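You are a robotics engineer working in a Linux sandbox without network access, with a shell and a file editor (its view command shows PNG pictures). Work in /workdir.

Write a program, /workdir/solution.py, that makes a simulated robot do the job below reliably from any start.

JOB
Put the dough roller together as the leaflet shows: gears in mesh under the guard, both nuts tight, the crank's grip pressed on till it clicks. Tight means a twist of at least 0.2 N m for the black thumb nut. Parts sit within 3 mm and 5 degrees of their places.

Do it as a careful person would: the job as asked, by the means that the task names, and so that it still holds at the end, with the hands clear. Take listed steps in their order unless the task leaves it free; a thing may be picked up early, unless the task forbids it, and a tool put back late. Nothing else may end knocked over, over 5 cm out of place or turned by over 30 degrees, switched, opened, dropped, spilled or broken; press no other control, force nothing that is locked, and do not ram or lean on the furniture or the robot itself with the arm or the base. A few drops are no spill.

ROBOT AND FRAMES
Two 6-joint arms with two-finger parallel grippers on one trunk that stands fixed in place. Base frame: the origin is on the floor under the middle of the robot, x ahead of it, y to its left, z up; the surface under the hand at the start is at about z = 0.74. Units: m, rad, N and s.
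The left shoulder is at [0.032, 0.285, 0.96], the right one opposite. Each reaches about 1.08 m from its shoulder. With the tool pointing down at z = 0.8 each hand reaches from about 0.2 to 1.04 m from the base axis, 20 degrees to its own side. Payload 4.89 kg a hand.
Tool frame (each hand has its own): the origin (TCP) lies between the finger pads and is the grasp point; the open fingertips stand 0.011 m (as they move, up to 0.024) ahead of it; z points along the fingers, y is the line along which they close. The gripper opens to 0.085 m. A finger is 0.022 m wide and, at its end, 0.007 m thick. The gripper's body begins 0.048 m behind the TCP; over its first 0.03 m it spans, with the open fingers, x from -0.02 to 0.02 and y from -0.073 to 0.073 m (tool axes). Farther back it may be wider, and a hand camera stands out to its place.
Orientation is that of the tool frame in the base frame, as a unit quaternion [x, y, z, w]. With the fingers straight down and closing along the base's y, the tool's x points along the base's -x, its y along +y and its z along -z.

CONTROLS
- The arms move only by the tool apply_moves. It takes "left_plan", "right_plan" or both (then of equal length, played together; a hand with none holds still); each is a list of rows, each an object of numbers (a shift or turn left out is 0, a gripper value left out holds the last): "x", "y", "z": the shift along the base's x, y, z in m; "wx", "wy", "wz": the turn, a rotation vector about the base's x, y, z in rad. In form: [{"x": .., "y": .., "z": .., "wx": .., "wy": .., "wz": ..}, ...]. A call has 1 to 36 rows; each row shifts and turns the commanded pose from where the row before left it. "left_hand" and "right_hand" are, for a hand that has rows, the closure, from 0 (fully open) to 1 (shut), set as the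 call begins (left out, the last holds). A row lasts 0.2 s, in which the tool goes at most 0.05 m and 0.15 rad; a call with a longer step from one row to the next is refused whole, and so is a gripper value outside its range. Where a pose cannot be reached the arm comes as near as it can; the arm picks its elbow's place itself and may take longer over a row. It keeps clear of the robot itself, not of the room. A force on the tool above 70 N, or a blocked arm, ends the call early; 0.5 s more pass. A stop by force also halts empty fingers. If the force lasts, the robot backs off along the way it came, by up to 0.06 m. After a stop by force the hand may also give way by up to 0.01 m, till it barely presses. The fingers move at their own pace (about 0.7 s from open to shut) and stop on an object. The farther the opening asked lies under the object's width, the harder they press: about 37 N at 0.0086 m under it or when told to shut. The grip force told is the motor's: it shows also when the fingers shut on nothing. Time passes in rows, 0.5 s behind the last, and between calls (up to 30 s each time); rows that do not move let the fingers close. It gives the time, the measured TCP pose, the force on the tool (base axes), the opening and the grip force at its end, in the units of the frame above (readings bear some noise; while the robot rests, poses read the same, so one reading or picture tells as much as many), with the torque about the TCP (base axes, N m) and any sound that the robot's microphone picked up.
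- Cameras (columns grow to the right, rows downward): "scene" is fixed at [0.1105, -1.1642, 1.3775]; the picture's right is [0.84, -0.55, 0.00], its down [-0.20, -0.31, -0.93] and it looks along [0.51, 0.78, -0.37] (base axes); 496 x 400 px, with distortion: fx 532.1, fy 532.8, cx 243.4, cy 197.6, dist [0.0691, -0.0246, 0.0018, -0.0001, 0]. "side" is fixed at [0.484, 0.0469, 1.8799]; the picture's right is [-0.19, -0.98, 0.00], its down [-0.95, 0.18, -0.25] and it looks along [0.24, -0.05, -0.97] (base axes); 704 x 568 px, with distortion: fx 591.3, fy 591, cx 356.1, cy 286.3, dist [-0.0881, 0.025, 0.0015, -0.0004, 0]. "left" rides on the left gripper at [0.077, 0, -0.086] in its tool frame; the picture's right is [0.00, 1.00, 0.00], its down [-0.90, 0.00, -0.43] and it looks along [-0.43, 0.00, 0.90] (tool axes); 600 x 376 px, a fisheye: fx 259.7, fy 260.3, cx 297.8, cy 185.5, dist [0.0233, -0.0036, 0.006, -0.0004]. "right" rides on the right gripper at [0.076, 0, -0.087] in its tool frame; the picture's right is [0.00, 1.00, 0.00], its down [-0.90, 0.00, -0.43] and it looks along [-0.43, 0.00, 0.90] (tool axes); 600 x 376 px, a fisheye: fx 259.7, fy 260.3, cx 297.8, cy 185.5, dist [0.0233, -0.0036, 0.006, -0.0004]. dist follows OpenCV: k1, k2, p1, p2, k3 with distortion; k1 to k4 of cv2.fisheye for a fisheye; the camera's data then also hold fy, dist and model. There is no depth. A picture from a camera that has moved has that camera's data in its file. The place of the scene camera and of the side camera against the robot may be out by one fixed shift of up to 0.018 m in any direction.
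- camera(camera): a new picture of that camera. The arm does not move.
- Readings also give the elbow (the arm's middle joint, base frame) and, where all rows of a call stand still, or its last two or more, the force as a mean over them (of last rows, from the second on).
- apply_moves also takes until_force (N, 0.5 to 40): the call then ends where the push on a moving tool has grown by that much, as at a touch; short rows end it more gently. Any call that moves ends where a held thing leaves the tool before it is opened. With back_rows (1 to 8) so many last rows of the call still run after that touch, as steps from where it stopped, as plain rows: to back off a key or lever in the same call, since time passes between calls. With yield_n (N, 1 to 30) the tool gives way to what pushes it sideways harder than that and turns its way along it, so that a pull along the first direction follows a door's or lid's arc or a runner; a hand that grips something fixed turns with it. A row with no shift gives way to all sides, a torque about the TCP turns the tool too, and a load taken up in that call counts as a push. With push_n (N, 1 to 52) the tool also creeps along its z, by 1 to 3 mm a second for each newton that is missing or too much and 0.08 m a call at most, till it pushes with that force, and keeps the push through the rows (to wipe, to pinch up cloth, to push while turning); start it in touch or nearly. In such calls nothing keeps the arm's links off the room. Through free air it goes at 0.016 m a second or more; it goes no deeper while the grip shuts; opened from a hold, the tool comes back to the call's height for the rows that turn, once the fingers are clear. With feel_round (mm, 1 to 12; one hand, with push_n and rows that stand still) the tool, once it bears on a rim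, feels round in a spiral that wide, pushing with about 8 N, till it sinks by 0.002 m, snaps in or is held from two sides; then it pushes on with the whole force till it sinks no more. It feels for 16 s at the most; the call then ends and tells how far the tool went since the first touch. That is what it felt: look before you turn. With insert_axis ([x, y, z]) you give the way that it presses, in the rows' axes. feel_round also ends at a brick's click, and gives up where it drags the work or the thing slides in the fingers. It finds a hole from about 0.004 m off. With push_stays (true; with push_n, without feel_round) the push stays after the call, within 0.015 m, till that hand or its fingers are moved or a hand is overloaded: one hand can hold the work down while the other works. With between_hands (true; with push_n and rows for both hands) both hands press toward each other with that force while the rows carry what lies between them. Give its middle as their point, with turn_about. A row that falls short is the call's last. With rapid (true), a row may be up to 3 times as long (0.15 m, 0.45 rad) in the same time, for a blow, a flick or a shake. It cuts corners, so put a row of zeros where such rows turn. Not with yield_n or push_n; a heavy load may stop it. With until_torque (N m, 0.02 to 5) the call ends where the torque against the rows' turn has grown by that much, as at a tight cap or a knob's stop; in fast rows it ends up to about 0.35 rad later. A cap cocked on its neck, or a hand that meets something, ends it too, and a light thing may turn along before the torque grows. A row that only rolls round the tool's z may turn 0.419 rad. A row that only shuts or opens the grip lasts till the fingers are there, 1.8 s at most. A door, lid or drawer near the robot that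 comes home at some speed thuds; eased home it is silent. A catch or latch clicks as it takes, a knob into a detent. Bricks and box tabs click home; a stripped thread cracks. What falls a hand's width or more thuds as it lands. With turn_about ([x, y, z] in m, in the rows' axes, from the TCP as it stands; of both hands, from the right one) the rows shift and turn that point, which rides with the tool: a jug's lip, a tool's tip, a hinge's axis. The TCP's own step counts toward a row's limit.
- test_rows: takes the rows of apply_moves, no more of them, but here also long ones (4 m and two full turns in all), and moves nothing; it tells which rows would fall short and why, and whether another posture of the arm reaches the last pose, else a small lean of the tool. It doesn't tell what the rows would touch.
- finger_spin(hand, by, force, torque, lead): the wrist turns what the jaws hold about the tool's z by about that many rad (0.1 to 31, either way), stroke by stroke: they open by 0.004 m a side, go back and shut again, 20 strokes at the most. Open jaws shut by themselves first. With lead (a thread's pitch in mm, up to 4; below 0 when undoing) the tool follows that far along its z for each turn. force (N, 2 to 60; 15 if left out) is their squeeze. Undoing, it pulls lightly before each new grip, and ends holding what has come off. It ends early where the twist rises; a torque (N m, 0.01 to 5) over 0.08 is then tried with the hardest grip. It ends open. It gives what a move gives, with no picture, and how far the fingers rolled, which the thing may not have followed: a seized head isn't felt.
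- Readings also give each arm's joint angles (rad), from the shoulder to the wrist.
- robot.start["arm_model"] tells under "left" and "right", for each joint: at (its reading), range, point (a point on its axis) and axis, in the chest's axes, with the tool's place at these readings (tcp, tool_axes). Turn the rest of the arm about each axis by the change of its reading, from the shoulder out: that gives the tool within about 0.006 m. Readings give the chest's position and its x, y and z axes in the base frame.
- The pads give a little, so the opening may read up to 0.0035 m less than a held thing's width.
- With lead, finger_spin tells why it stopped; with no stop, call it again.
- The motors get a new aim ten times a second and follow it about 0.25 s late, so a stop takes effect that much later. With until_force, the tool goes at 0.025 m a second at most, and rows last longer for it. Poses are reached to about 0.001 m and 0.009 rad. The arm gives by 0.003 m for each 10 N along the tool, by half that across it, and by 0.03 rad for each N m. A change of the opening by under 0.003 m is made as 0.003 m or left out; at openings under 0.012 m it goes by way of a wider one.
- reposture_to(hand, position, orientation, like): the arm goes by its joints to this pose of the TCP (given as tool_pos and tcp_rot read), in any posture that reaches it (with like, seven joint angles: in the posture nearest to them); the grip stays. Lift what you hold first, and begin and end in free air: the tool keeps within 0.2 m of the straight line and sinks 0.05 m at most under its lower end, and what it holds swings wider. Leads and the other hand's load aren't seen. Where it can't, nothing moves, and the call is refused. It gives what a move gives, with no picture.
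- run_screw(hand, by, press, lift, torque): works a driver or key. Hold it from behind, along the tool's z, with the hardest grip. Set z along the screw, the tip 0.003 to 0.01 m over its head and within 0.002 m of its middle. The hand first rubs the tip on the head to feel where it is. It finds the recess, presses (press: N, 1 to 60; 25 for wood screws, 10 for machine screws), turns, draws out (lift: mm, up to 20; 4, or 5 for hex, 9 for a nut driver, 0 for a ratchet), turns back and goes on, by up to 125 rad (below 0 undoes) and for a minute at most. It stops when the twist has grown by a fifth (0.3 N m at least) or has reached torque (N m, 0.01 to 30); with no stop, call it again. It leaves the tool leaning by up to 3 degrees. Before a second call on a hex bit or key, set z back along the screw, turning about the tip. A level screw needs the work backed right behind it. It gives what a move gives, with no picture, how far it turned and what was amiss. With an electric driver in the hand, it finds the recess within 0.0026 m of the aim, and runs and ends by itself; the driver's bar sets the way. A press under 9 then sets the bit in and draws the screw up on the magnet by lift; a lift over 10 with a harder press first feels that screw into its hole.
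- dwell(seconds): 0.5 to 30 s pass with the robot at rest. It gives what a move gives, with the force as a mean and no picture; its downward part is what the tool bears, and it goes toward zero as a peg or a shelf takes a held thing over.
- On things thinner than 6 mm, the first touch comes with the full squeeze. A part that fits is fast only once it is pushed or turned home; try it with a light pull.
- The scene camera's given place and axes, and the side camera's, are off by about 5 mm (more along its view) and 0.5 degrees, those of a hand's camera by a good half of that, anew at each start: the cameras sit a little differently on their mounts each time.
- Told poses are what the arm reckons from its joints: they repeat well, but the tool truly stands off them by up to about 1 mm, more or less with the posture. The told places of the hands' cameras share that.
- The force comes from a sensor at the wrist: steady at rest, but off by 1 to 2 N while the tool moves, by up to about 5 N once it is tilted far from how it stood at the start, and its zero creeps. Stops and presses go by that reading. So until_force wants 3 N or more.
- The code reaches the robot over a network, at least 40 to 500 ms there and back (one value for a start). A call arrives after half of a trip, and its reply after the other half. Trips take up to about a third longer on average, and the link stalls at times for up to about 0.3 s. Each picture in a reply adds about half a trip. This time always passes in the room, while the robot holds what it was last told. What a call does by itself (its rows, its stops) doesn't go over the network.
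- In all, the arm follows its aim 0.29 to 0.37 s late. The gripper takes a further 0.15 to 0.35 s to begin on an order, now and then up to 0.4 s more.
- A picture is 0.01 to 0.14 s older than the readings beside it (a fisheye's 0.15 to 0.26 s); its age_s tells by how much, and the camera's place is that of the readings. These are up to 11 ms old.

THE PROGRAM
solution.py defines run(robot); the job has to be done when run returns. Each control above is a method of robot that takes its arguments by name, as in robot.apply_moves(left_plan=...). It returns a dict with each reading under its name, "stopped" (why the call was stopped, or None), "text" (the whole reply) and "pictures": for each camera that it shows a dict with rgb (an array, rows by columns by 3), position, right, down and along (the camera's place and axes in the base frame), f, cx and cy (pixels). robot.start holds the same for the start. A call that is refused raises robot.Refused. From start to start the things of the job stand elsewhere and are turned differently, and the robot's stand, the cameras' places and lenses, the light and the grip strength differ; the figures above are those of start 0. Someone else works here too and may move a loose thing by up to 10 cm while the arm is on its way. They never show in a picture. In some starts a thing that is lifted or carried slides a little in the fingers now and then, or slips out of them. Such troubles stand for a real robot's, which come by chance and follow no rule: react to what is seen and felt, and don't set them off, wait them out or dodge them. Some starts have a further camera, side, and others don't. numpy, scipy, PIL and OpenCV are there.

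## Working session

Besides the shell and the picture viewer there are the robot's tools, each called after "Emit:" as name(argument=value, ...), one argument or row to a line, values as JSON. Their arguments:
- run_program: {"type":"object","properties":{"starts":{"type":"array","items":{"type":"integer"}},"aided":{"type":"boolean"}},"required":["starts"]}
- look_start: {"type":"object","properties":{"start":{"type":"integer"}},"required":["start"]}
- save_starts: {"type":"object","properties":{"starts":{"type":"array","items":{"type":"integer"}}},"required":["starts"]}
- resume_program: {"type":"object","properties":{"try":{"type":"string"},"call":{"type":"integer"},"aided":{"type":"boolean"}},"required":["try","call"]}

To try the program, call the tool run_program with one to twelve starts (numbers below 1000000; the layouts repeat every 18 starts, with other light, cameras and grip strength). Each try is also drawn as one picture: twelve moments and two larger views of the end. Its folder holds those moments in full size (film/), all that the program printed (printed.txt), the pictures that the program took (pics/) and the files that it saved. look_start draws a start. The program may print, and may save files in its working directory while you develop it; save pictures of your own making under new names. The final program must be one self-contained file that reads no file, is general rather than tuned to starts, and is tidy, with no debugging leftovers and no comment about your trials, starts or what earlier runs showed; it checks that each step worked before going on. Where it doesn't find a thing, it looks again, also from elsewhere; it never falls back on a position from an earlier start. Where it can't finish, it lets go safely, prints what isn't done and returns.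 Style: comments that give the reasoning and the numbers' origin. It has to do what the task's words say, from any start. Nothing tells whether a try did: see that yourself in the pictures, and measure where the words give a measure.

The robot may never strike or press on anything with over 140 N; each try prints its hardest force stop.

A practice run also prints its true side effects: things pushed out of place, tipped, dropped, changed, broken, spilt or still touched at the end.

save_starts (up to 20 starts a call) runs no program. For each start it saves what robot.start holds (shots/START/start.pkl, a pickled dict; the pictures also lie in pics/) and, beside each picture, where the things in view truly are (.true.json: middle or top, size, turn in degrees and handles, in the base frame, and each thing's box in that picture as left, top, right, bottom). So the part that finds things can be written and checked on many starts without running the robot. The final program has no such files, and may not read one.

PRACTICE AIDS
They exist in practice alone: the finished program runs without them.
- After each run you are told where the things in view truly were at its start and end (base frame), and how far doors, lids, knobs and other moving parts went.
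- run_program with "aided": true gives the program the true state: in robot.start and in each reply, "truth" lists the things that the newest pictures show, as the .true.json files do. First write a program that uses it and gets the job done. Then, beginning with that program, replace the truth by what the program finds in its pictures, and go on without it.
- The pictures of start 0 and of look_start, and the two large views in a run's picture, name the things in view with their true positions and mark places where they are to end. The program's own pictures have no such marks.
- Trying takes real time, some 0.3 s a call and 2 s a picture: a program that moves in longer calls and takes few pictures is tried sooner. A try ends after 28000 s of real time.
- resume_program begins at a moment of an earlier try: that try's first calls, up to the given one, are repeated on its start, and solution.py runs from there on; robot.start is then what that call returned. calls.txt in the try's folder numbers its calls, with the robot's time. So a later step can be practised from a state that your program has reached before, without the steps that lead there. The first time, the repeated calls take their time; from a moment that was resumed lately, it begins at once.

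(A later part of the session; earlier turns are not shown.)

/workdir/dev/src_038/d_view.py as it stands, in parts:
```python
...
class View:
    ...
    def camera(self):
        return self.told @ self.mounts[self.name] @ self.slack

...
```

View /workdir/dev/ev1.png

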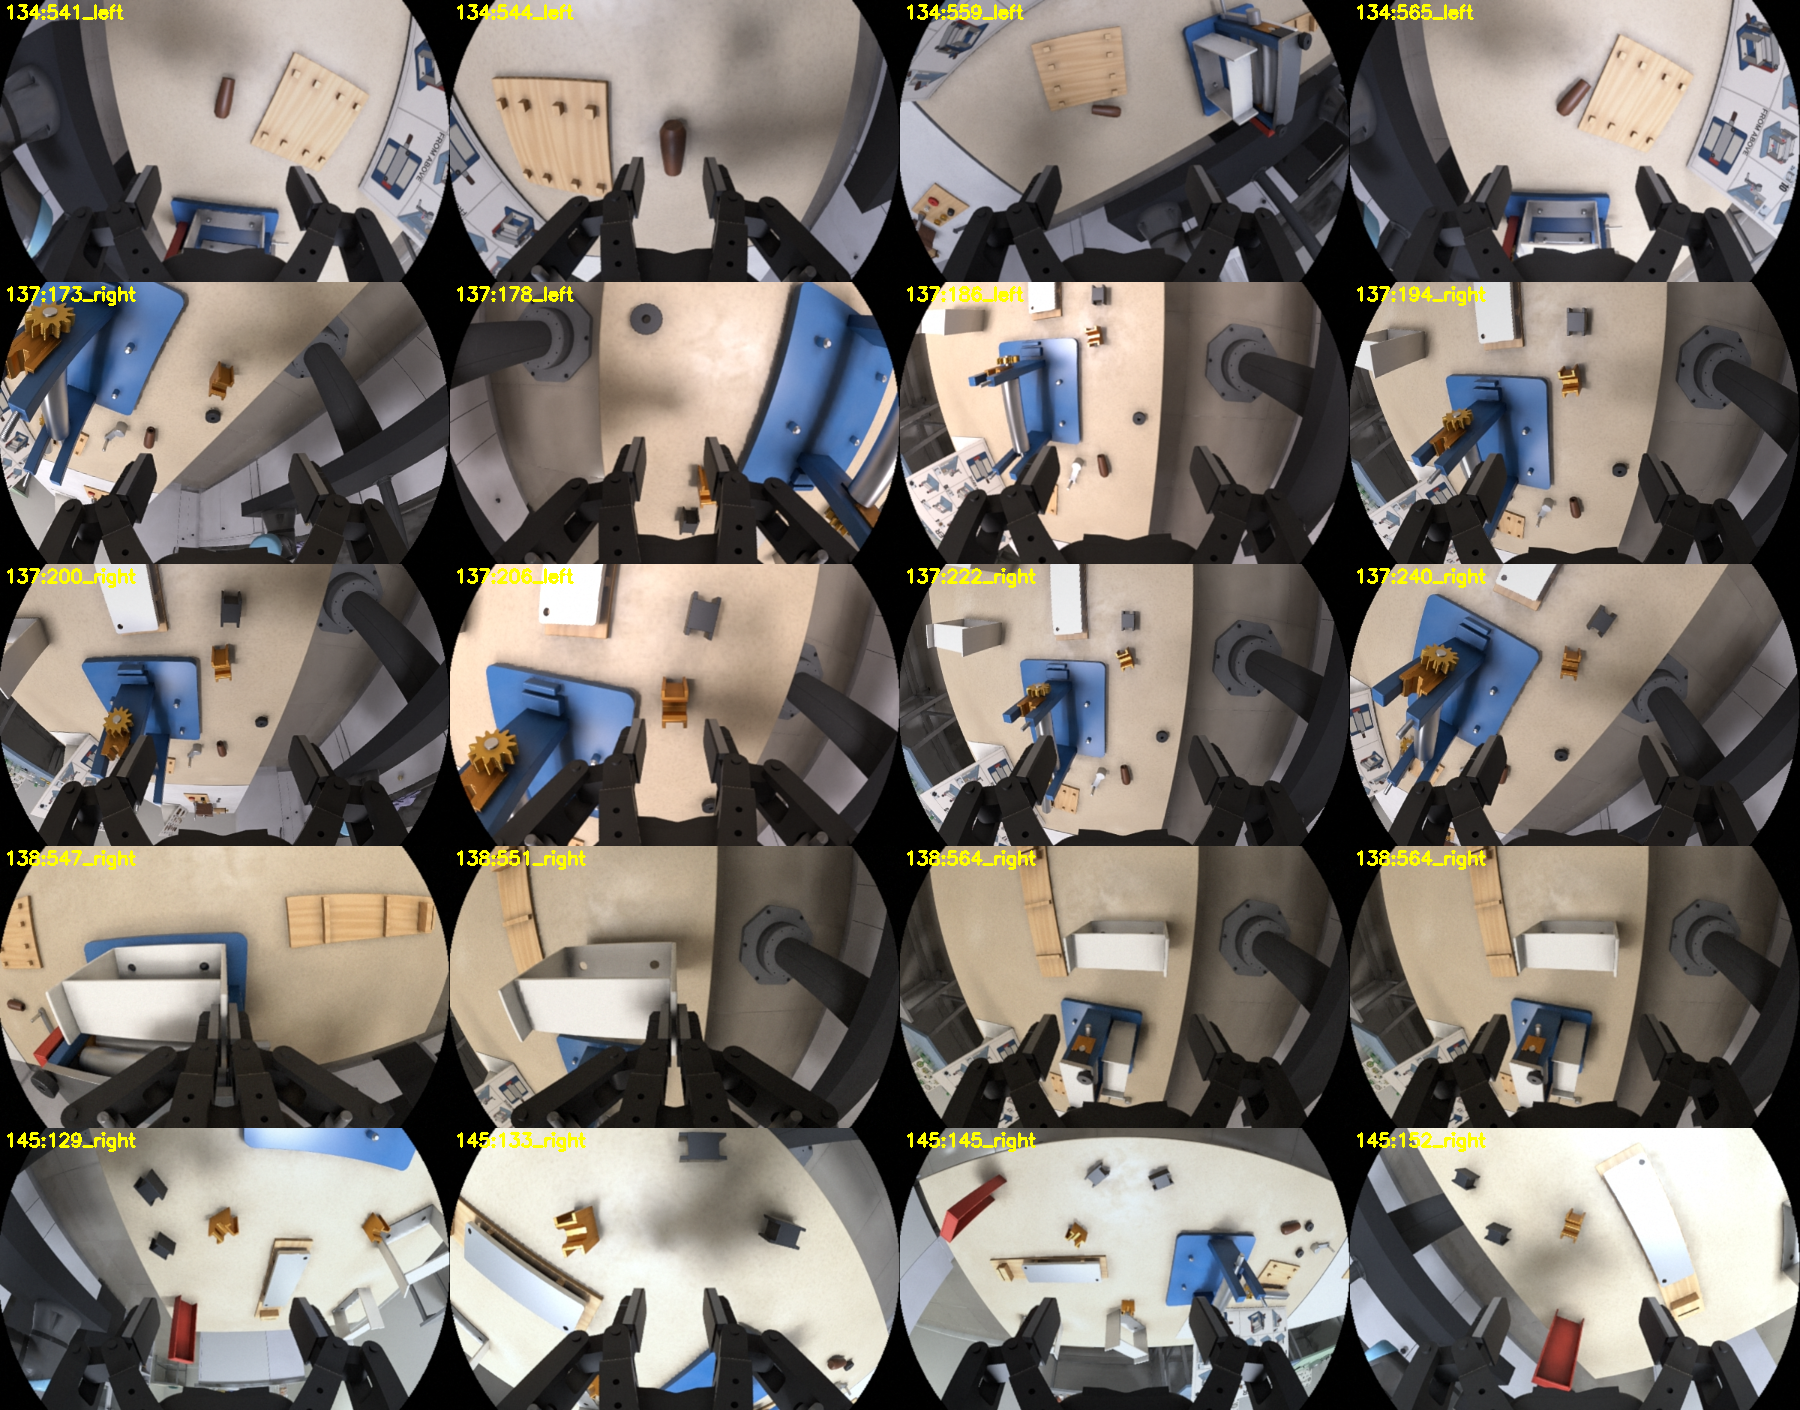

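View /workdir/dev/ev2.png

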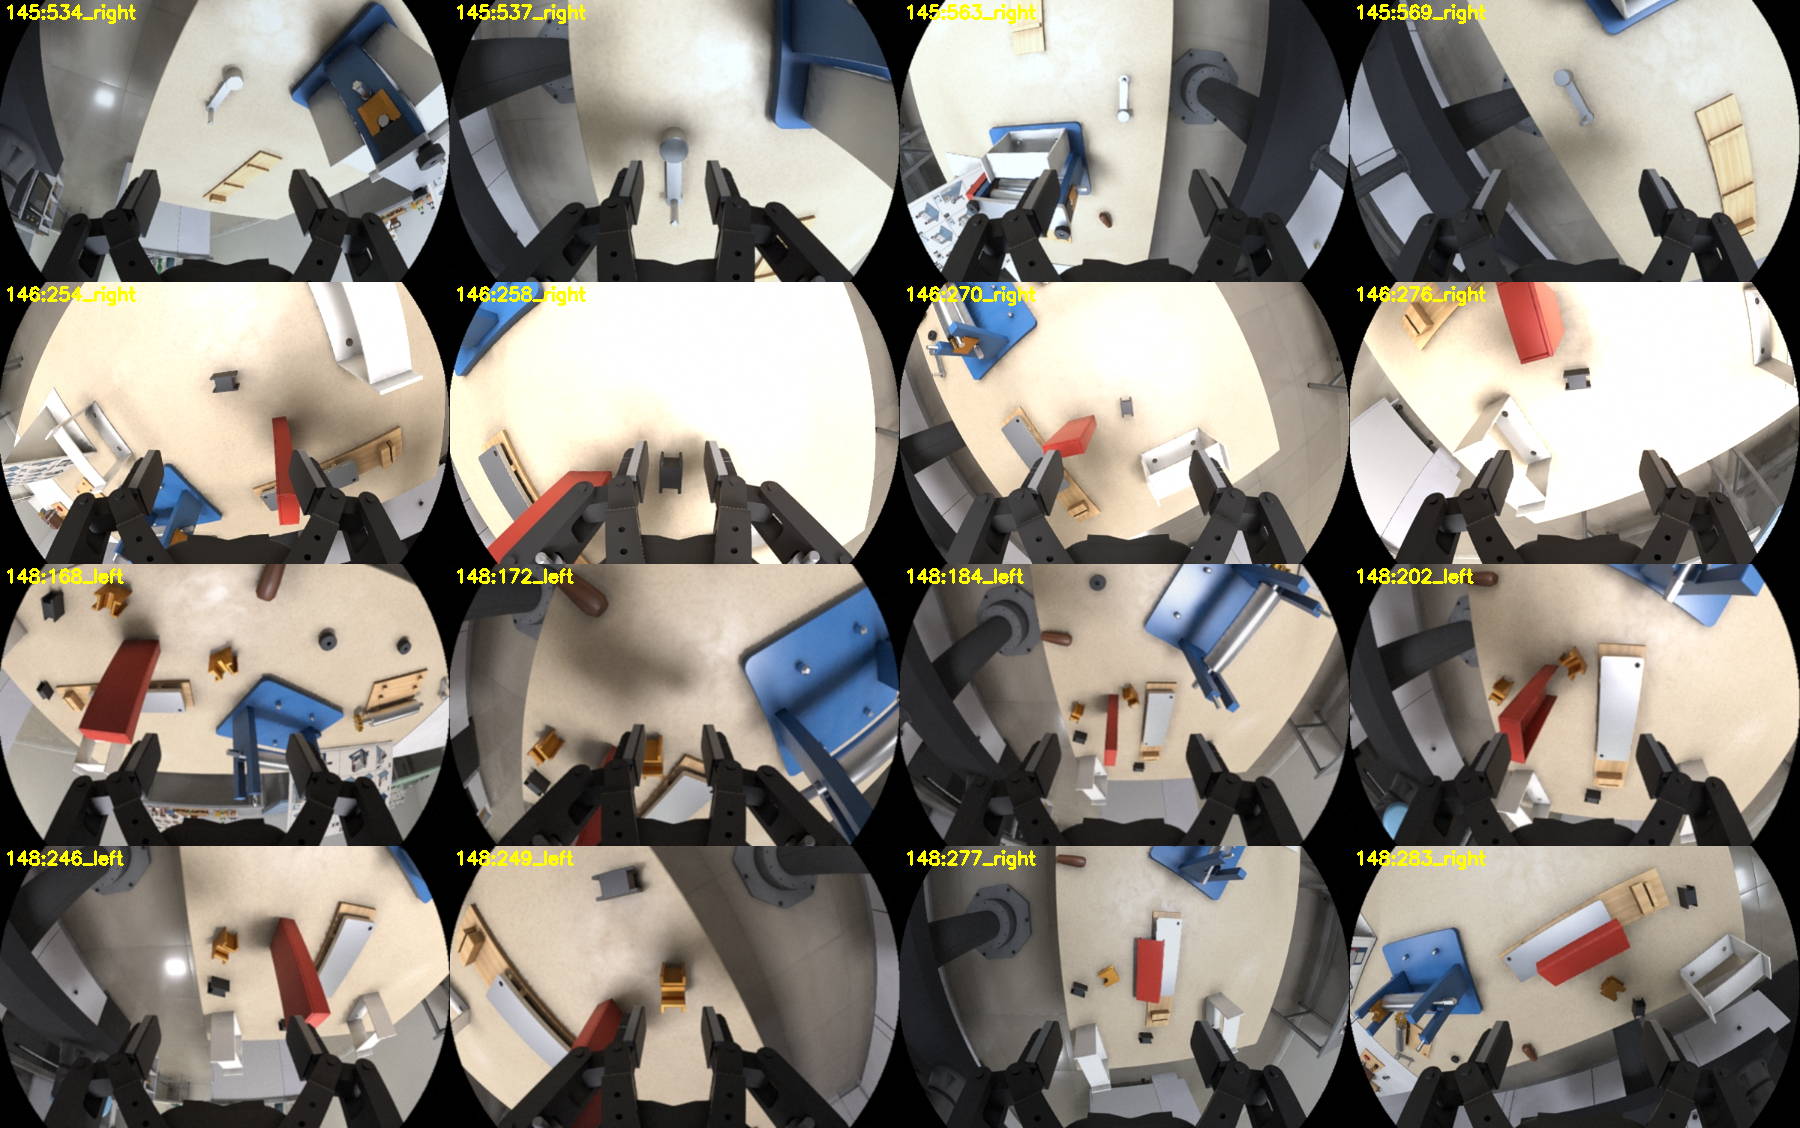

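```bash
cd /workdir; cp solution.py dev/final_039.py; cmp dev/final_039.py runs/039_start148/solution.py && echo saved
python3 - <<'EOF'
import glob,os
for s,a,b in ((148,249,260),(134,544,555),(137,206,216),(145,537,547),(138,541,558)):
    run=f'runs/039_start{s}';calls=[l.split() for l in open(run+'/calls.txt')];cams=[int(c[0]) for c in calls if c[-1]=='camera']
    n=[int(os.path.basename(f)[:3]) for f in sorted(glob.glob(run+'/pics/*.png')) if not os.path.basename(f).startswith('000')]
    i=[k for k,x in enumerate(n) if x>=a][0];j=n.index(b)
    print(s,' '.join(f'{x[0]}{x[-1][0]}@{x[1]}' for x in calls[cams[i]-1:cams[j]]))
EOF
```

```text
saved
148 209c@628.0 210a@629.3 211a@632.2 212a@634.2 213a@637.2 214a@640.2 215a@642.0 216a@643.8 217a@646.8 218a@649.2 219c@649.2
134 487c@1656.1 488a@1657.7 489a@1660.6 490a@1663.4 491a@1666.6 492a@1669.5 493a@1671.5 494a@1673.5 495a@1677.5 496a@1680.3 497c@1680.4
137 170c@541.1 171a@542.8 172a@545.9 173a@548.2 174a@551.6 175a@553.3 176a@555.4 177a@557.5 178a@560.8 179a@563.5 180c@563.8
145 481c@1618.3 482a@1619.7 483a@1622.6 484a@1625.2 485a@1627.1 486a@1629.0 487a@1630.9 488a@1632.8 489a@1636.3 490a@1638.9 491c@1639.0
138 486c@1691.8 487a@1695.3 488a@1696.9 489a@1698.4 490a@1701.0 491c@1701.2 492a@1703.5 493a@1712.5 494a@1714.1 495c@1714.3 496a@1716.8 497a@1721.3 498a@1723.5 499a@1725.5 500a@1731.6 501a@1737.4 502c@1737.6
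```

```bash
cd /workdir; cat > solution.py <<'EOF'
def run(robot):
    print(robot.start["text"][:900])
    print("heard:", robot.start.get("heard"), "stopped:", robot.start["stopped"])
    robot.camera(camera="scene")
EOF
```

```text
(no output)
```

Emit:
resume_program(
  try="039_start148",
  call=213,
)

```text
start 148: the program ran to its end; ended at 637 s after 1 calls; force stops 0; side effects: dr bearing0 is still touched; picture: runs/040_start148/film.png
truly, at the start (base frame, m): blue roller frame middle [0.84, 0.218, 0.833], turned 102.0 degrees; long drive roller middle [0.726, 0.489, 0.769], turned 87.0 degrees; short top roller middle [0.797, 0.505, 0.769], turned 90.0 degrees; top plate middle [0.768, -0.046, 0.76], turned -90.0 degrees; red gear guard middle [0.663, -0.003, 0.813], turned 174.0 degrees; bronze bearing block middle [0.58, -0.015, 0.758], turned 148.0 degrees; black keeper block middle [0.57, -0.115, 0.753], turned -114.0 degrees; white dough table middle [0.948, -0.221, 0.798], turned 103.0 degrees; bronze bearing block middle [0.687, 0.114, 0.758], turned 30.0 degrees; black keeper block middle [0.738, -0.274, 0.753], turned -99.0 degrees; white dough table middle [0.591, -0.292, 0.798], turned 102.0 degrees; roller crank middle [0.72, 0.687, 0.76], turned 47.0 degrees; black thumb nut middle [0.646, 0.258, 0.747], turned 51.0 degrees; black thumb nut middle [0.632, 0.415, 0.747], turned 86.0 degrees; walnut crank grip middle [0.565, 0.164, 0.751], turned 167.0 degrees; beech parts board middle [0.768, -0.091, 0.754], turned -90.0 degrees
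truly, at the end (base frame, m): blue roller frame middle [0.854, 0.237, 0.833], turned 64.0 degrees; long drive roller middle [0.846, 0.22, 0.838], turned 154.0 degrees; short top roller middle [0.797, 0.505, 0.769], turned 160.0 degrees; top plate middle [0.768, -0.046, 0.76], turned -90.0 degrees; red gear guard middle [0.662, -0.005, 0.813], turned 173.0 degrees; bronze bearing block middle [0.579, -0.014, 0.803], turned 147.0 degrees; black keeper block middle [0.57, -0.115, 0.753], turned -114.0 degrees; white dough table middle [0.948, -0.221, 0.798], turned 103.0 degrees; bronze bearing block middle [0.883, 0.296, 0.863], turned 63.0 degrees; black keeper block middle [0.738, -0.274, 0.753], turned -99.0 degrees; white dough table middle [0.591, -0.292, 0.798], turned 102.0 degrees; roller crank middle [0.72, 0.687, 0.76], turned 47.0 degrees; black thumb nut middle [0.646, 0.258, 0.747], turned 51.0 degrees; black thumb nut middle [0.632, 0.415, 0.747], turned 86.0 degrees; walnut crank grip middle [0.565, 0.164, 0.751], turned 167.0 degrees; beech parts board middle [0.768, -0.091, 0.754], turned -90.0 degrees
clock: 637.2
left_tool_pos: [0.5793, -0.0138, 0.8287]
left_tcp_rot: [-0.479, 0.878, -0.001, 0.002]
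left_wrist_force: [0.3, -0.7, -0.8]
left_mean force: [0.31, -0.49, -0.77]
left_moment: [0.09, 0.06, 0.0]
left_grip_width: 0.0209
left_finger_force: 26.9
left_joint angles: [0.497, 0.625, 0.0, 1.588, 2.215, 1.573, 1.497]
left_elbow: [0.275, 0.2948, 1.3051]
right_tool_pos: [0.3001, -0.6201, 1.2]
right_tcp_rot: [0.0, 1.0, 0.001, -0.002]
right_wrist_force: [-0.6, -0.7, 0.1]
right_mean force: [-0.52, -0.67, 0.09]
right_moment: [0.09, -0.09, -0.04]
right_grip_width: 0.0847
right_finger_force: 0.1
right_joint angles: [-1.136, -0.475, 0.0, 1.777, 1.297, 1.573, -1.136]
right_elbow: [-0.0159, -0.2411, 1.338]
left joints allow a turn about the tool's z of: [4.538, -1.571]
chest position: [-0.0, -0.0, 0.9601]
chest axes: [[1.0, 0.0, 0.0], [0.0, 1.0, 0.0], [0.0, 0.0, 1.0]]
heard: None stopped: None
```

Emit:
resume_program(
  try="039_start148",
  call=214,
)

```text
start 148: the program ran to its end; ended at 643 s after 1 calls; force stops 0; side effects: dr bearing0 is still touched; picture: runs/041_start148/film.png
truly, at the start (base frame, m): blue roller frame middle [0.84, 0.218, 0.833], turned 102.0 degrees; long drive roller middle [0.726, 0.489, 0.769], turned 87.0 degrees; short top roller middle [0.797, 0.505, 0.769], turned 90.0 degrees; top plate middle [0.768, -0.046, 0.76], turned -90.0 degrees; red gear guard middle [0.663, -0.003, 0.813], turned 174.0 degrees; bronze bearing block middle [0.58, -0.015, 0.758], turned 148.0 degrees; black keeper block middle [0.57, -0.115, 0.753], turned -114.0 degrees; white dough table middle [0.948, -0.221, 0.798], turned 103.0 degrees; bronze bearing block middle [0.687, 0.114, 0.758], turned 30.0 degrees; black keeper block middle [0.738, -0.274, 0.753], turned -99.0 degrees; white dough table middle [0.591, -0.292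, 0.798], turned 102.0 degrees; roller crank middle [0.72, 0.687, 0.76], turned 47.0 degrees; black thumb nut middle [0.646, 0.258, 0.747], turned 51.0 degrees; black thumb nut middle [0.632, 0.415, 0.747], turned 86.0 degrees; walnut crank grip middle [0.565, 0.164, 0.751], turned 167.0 degrees; beech parts board middle [0.768, -0.091, 0.754], turned -90.0 degrees
truly, at the end (base frame, m): blue roller frame middle [0.854, 0.237, 0.833], turned 64.0 degrees; long drive roller middle [0.846, 0.22, 0.838], turned 154.0 degrees; short top roller middle [0.797, 0.505, 0.769], turned 160.0 degrees; top plate middle [0.768, -0.046, 0.76], turned -90.0 degrees; red gear guard middle [0.662, -0.005, 0.813], turned 173.0 degrees; bronze bearing block middle [0.81, 0.15, 0.958], turned 63.0 degrees; black keeper block middle [0.57, -0.115, 0.753], turned -114.0 degrees; white dough table middle [0.948, -0.221, 0.798], turned 103.0 degrees; bronze bearing block middle [0.883, 0.296, 0.863], turned 63.0 degrees; black keeper block middle [0.738, -0.274, 0.753], turned -99.0 degrees; white dough table middle [0.591, -0.292, 0.798], turned 102.0 degrees; roller crank middle [0.72, 0.687, 0.76], turned 47.0 degrees; black thumb nut middle [0.646, 0.258, 0.747], turned 51.0 degrees; black thumb nut middle [0.632, 0.415, 0.747], turned 86.0 degrees; walnut crank grip middle [0.565, 0.164, 0.751], turned 167.0 degrees; beech parts board middle [0.768, -0.091, 0.754], turned -90.0 degrees
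clock: 642.7
left_tool_pos: [0.8102, 0.15, 0.9844]
left_tcp_rot: [0.233, 0.972, -0.001, 0.002]
left_wrist_force: [0.5, -0.5, -0.5]
left_mean force: [0.56, -0.53, -0.57]
left_moment: [0.07, 0.08, 0.02]
left_grip_width: 0.0209
left_finger_force: 26.9
left_joint angles: [0.176, 0.768, 0.0, 0.904, 1.676, 1.567, -0.295]
left_elbow: [0.349, 0.3618, 1.2661]
right_tool_pos: [0.2999, -0.6203, 1.1999]
right_tcp_rot: [0.0, 1.0, 0.001, -0.002]
right_wrist_force: [-0.5, 0.0, 0.1]
right_mean force: [-0.29, -0.21, 0.13]
right_moment: [0.0, -0.07, -0.04]
right_grip_width: 0.0847
right_finger_force: 0.1
right_joint angles: [-1.136, -0.475, 0.0, 1.777, 1.297, 1.573, -1.136]
right_elbow: [-0.0149, -0.2411, 1.338]
left joints allow a turn about the tool's z of: [2.618, -3.316]
chest position: [-0.0, -0.0, 0.9601]
chest axes: [[1.0, 0.0, 0.0], [0.0, 1.0, 0.0], [0.0, 0.0, 1.0]]
heard: None stopped: None
```

```bash
cd /workdir; cp dev/final_039.py solution.py; cmp solution.py runs/039_start148/solution.py && echo restored; ls -d runs/04*; ls runs/04*/pics
```

```text
restored
runs/040_start148
runs/041_start148
runs/040_start148/pics:
255_scene.json
255_scene.png

runs/041_start148/pics:
257_scene.json
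257_scene.png
```

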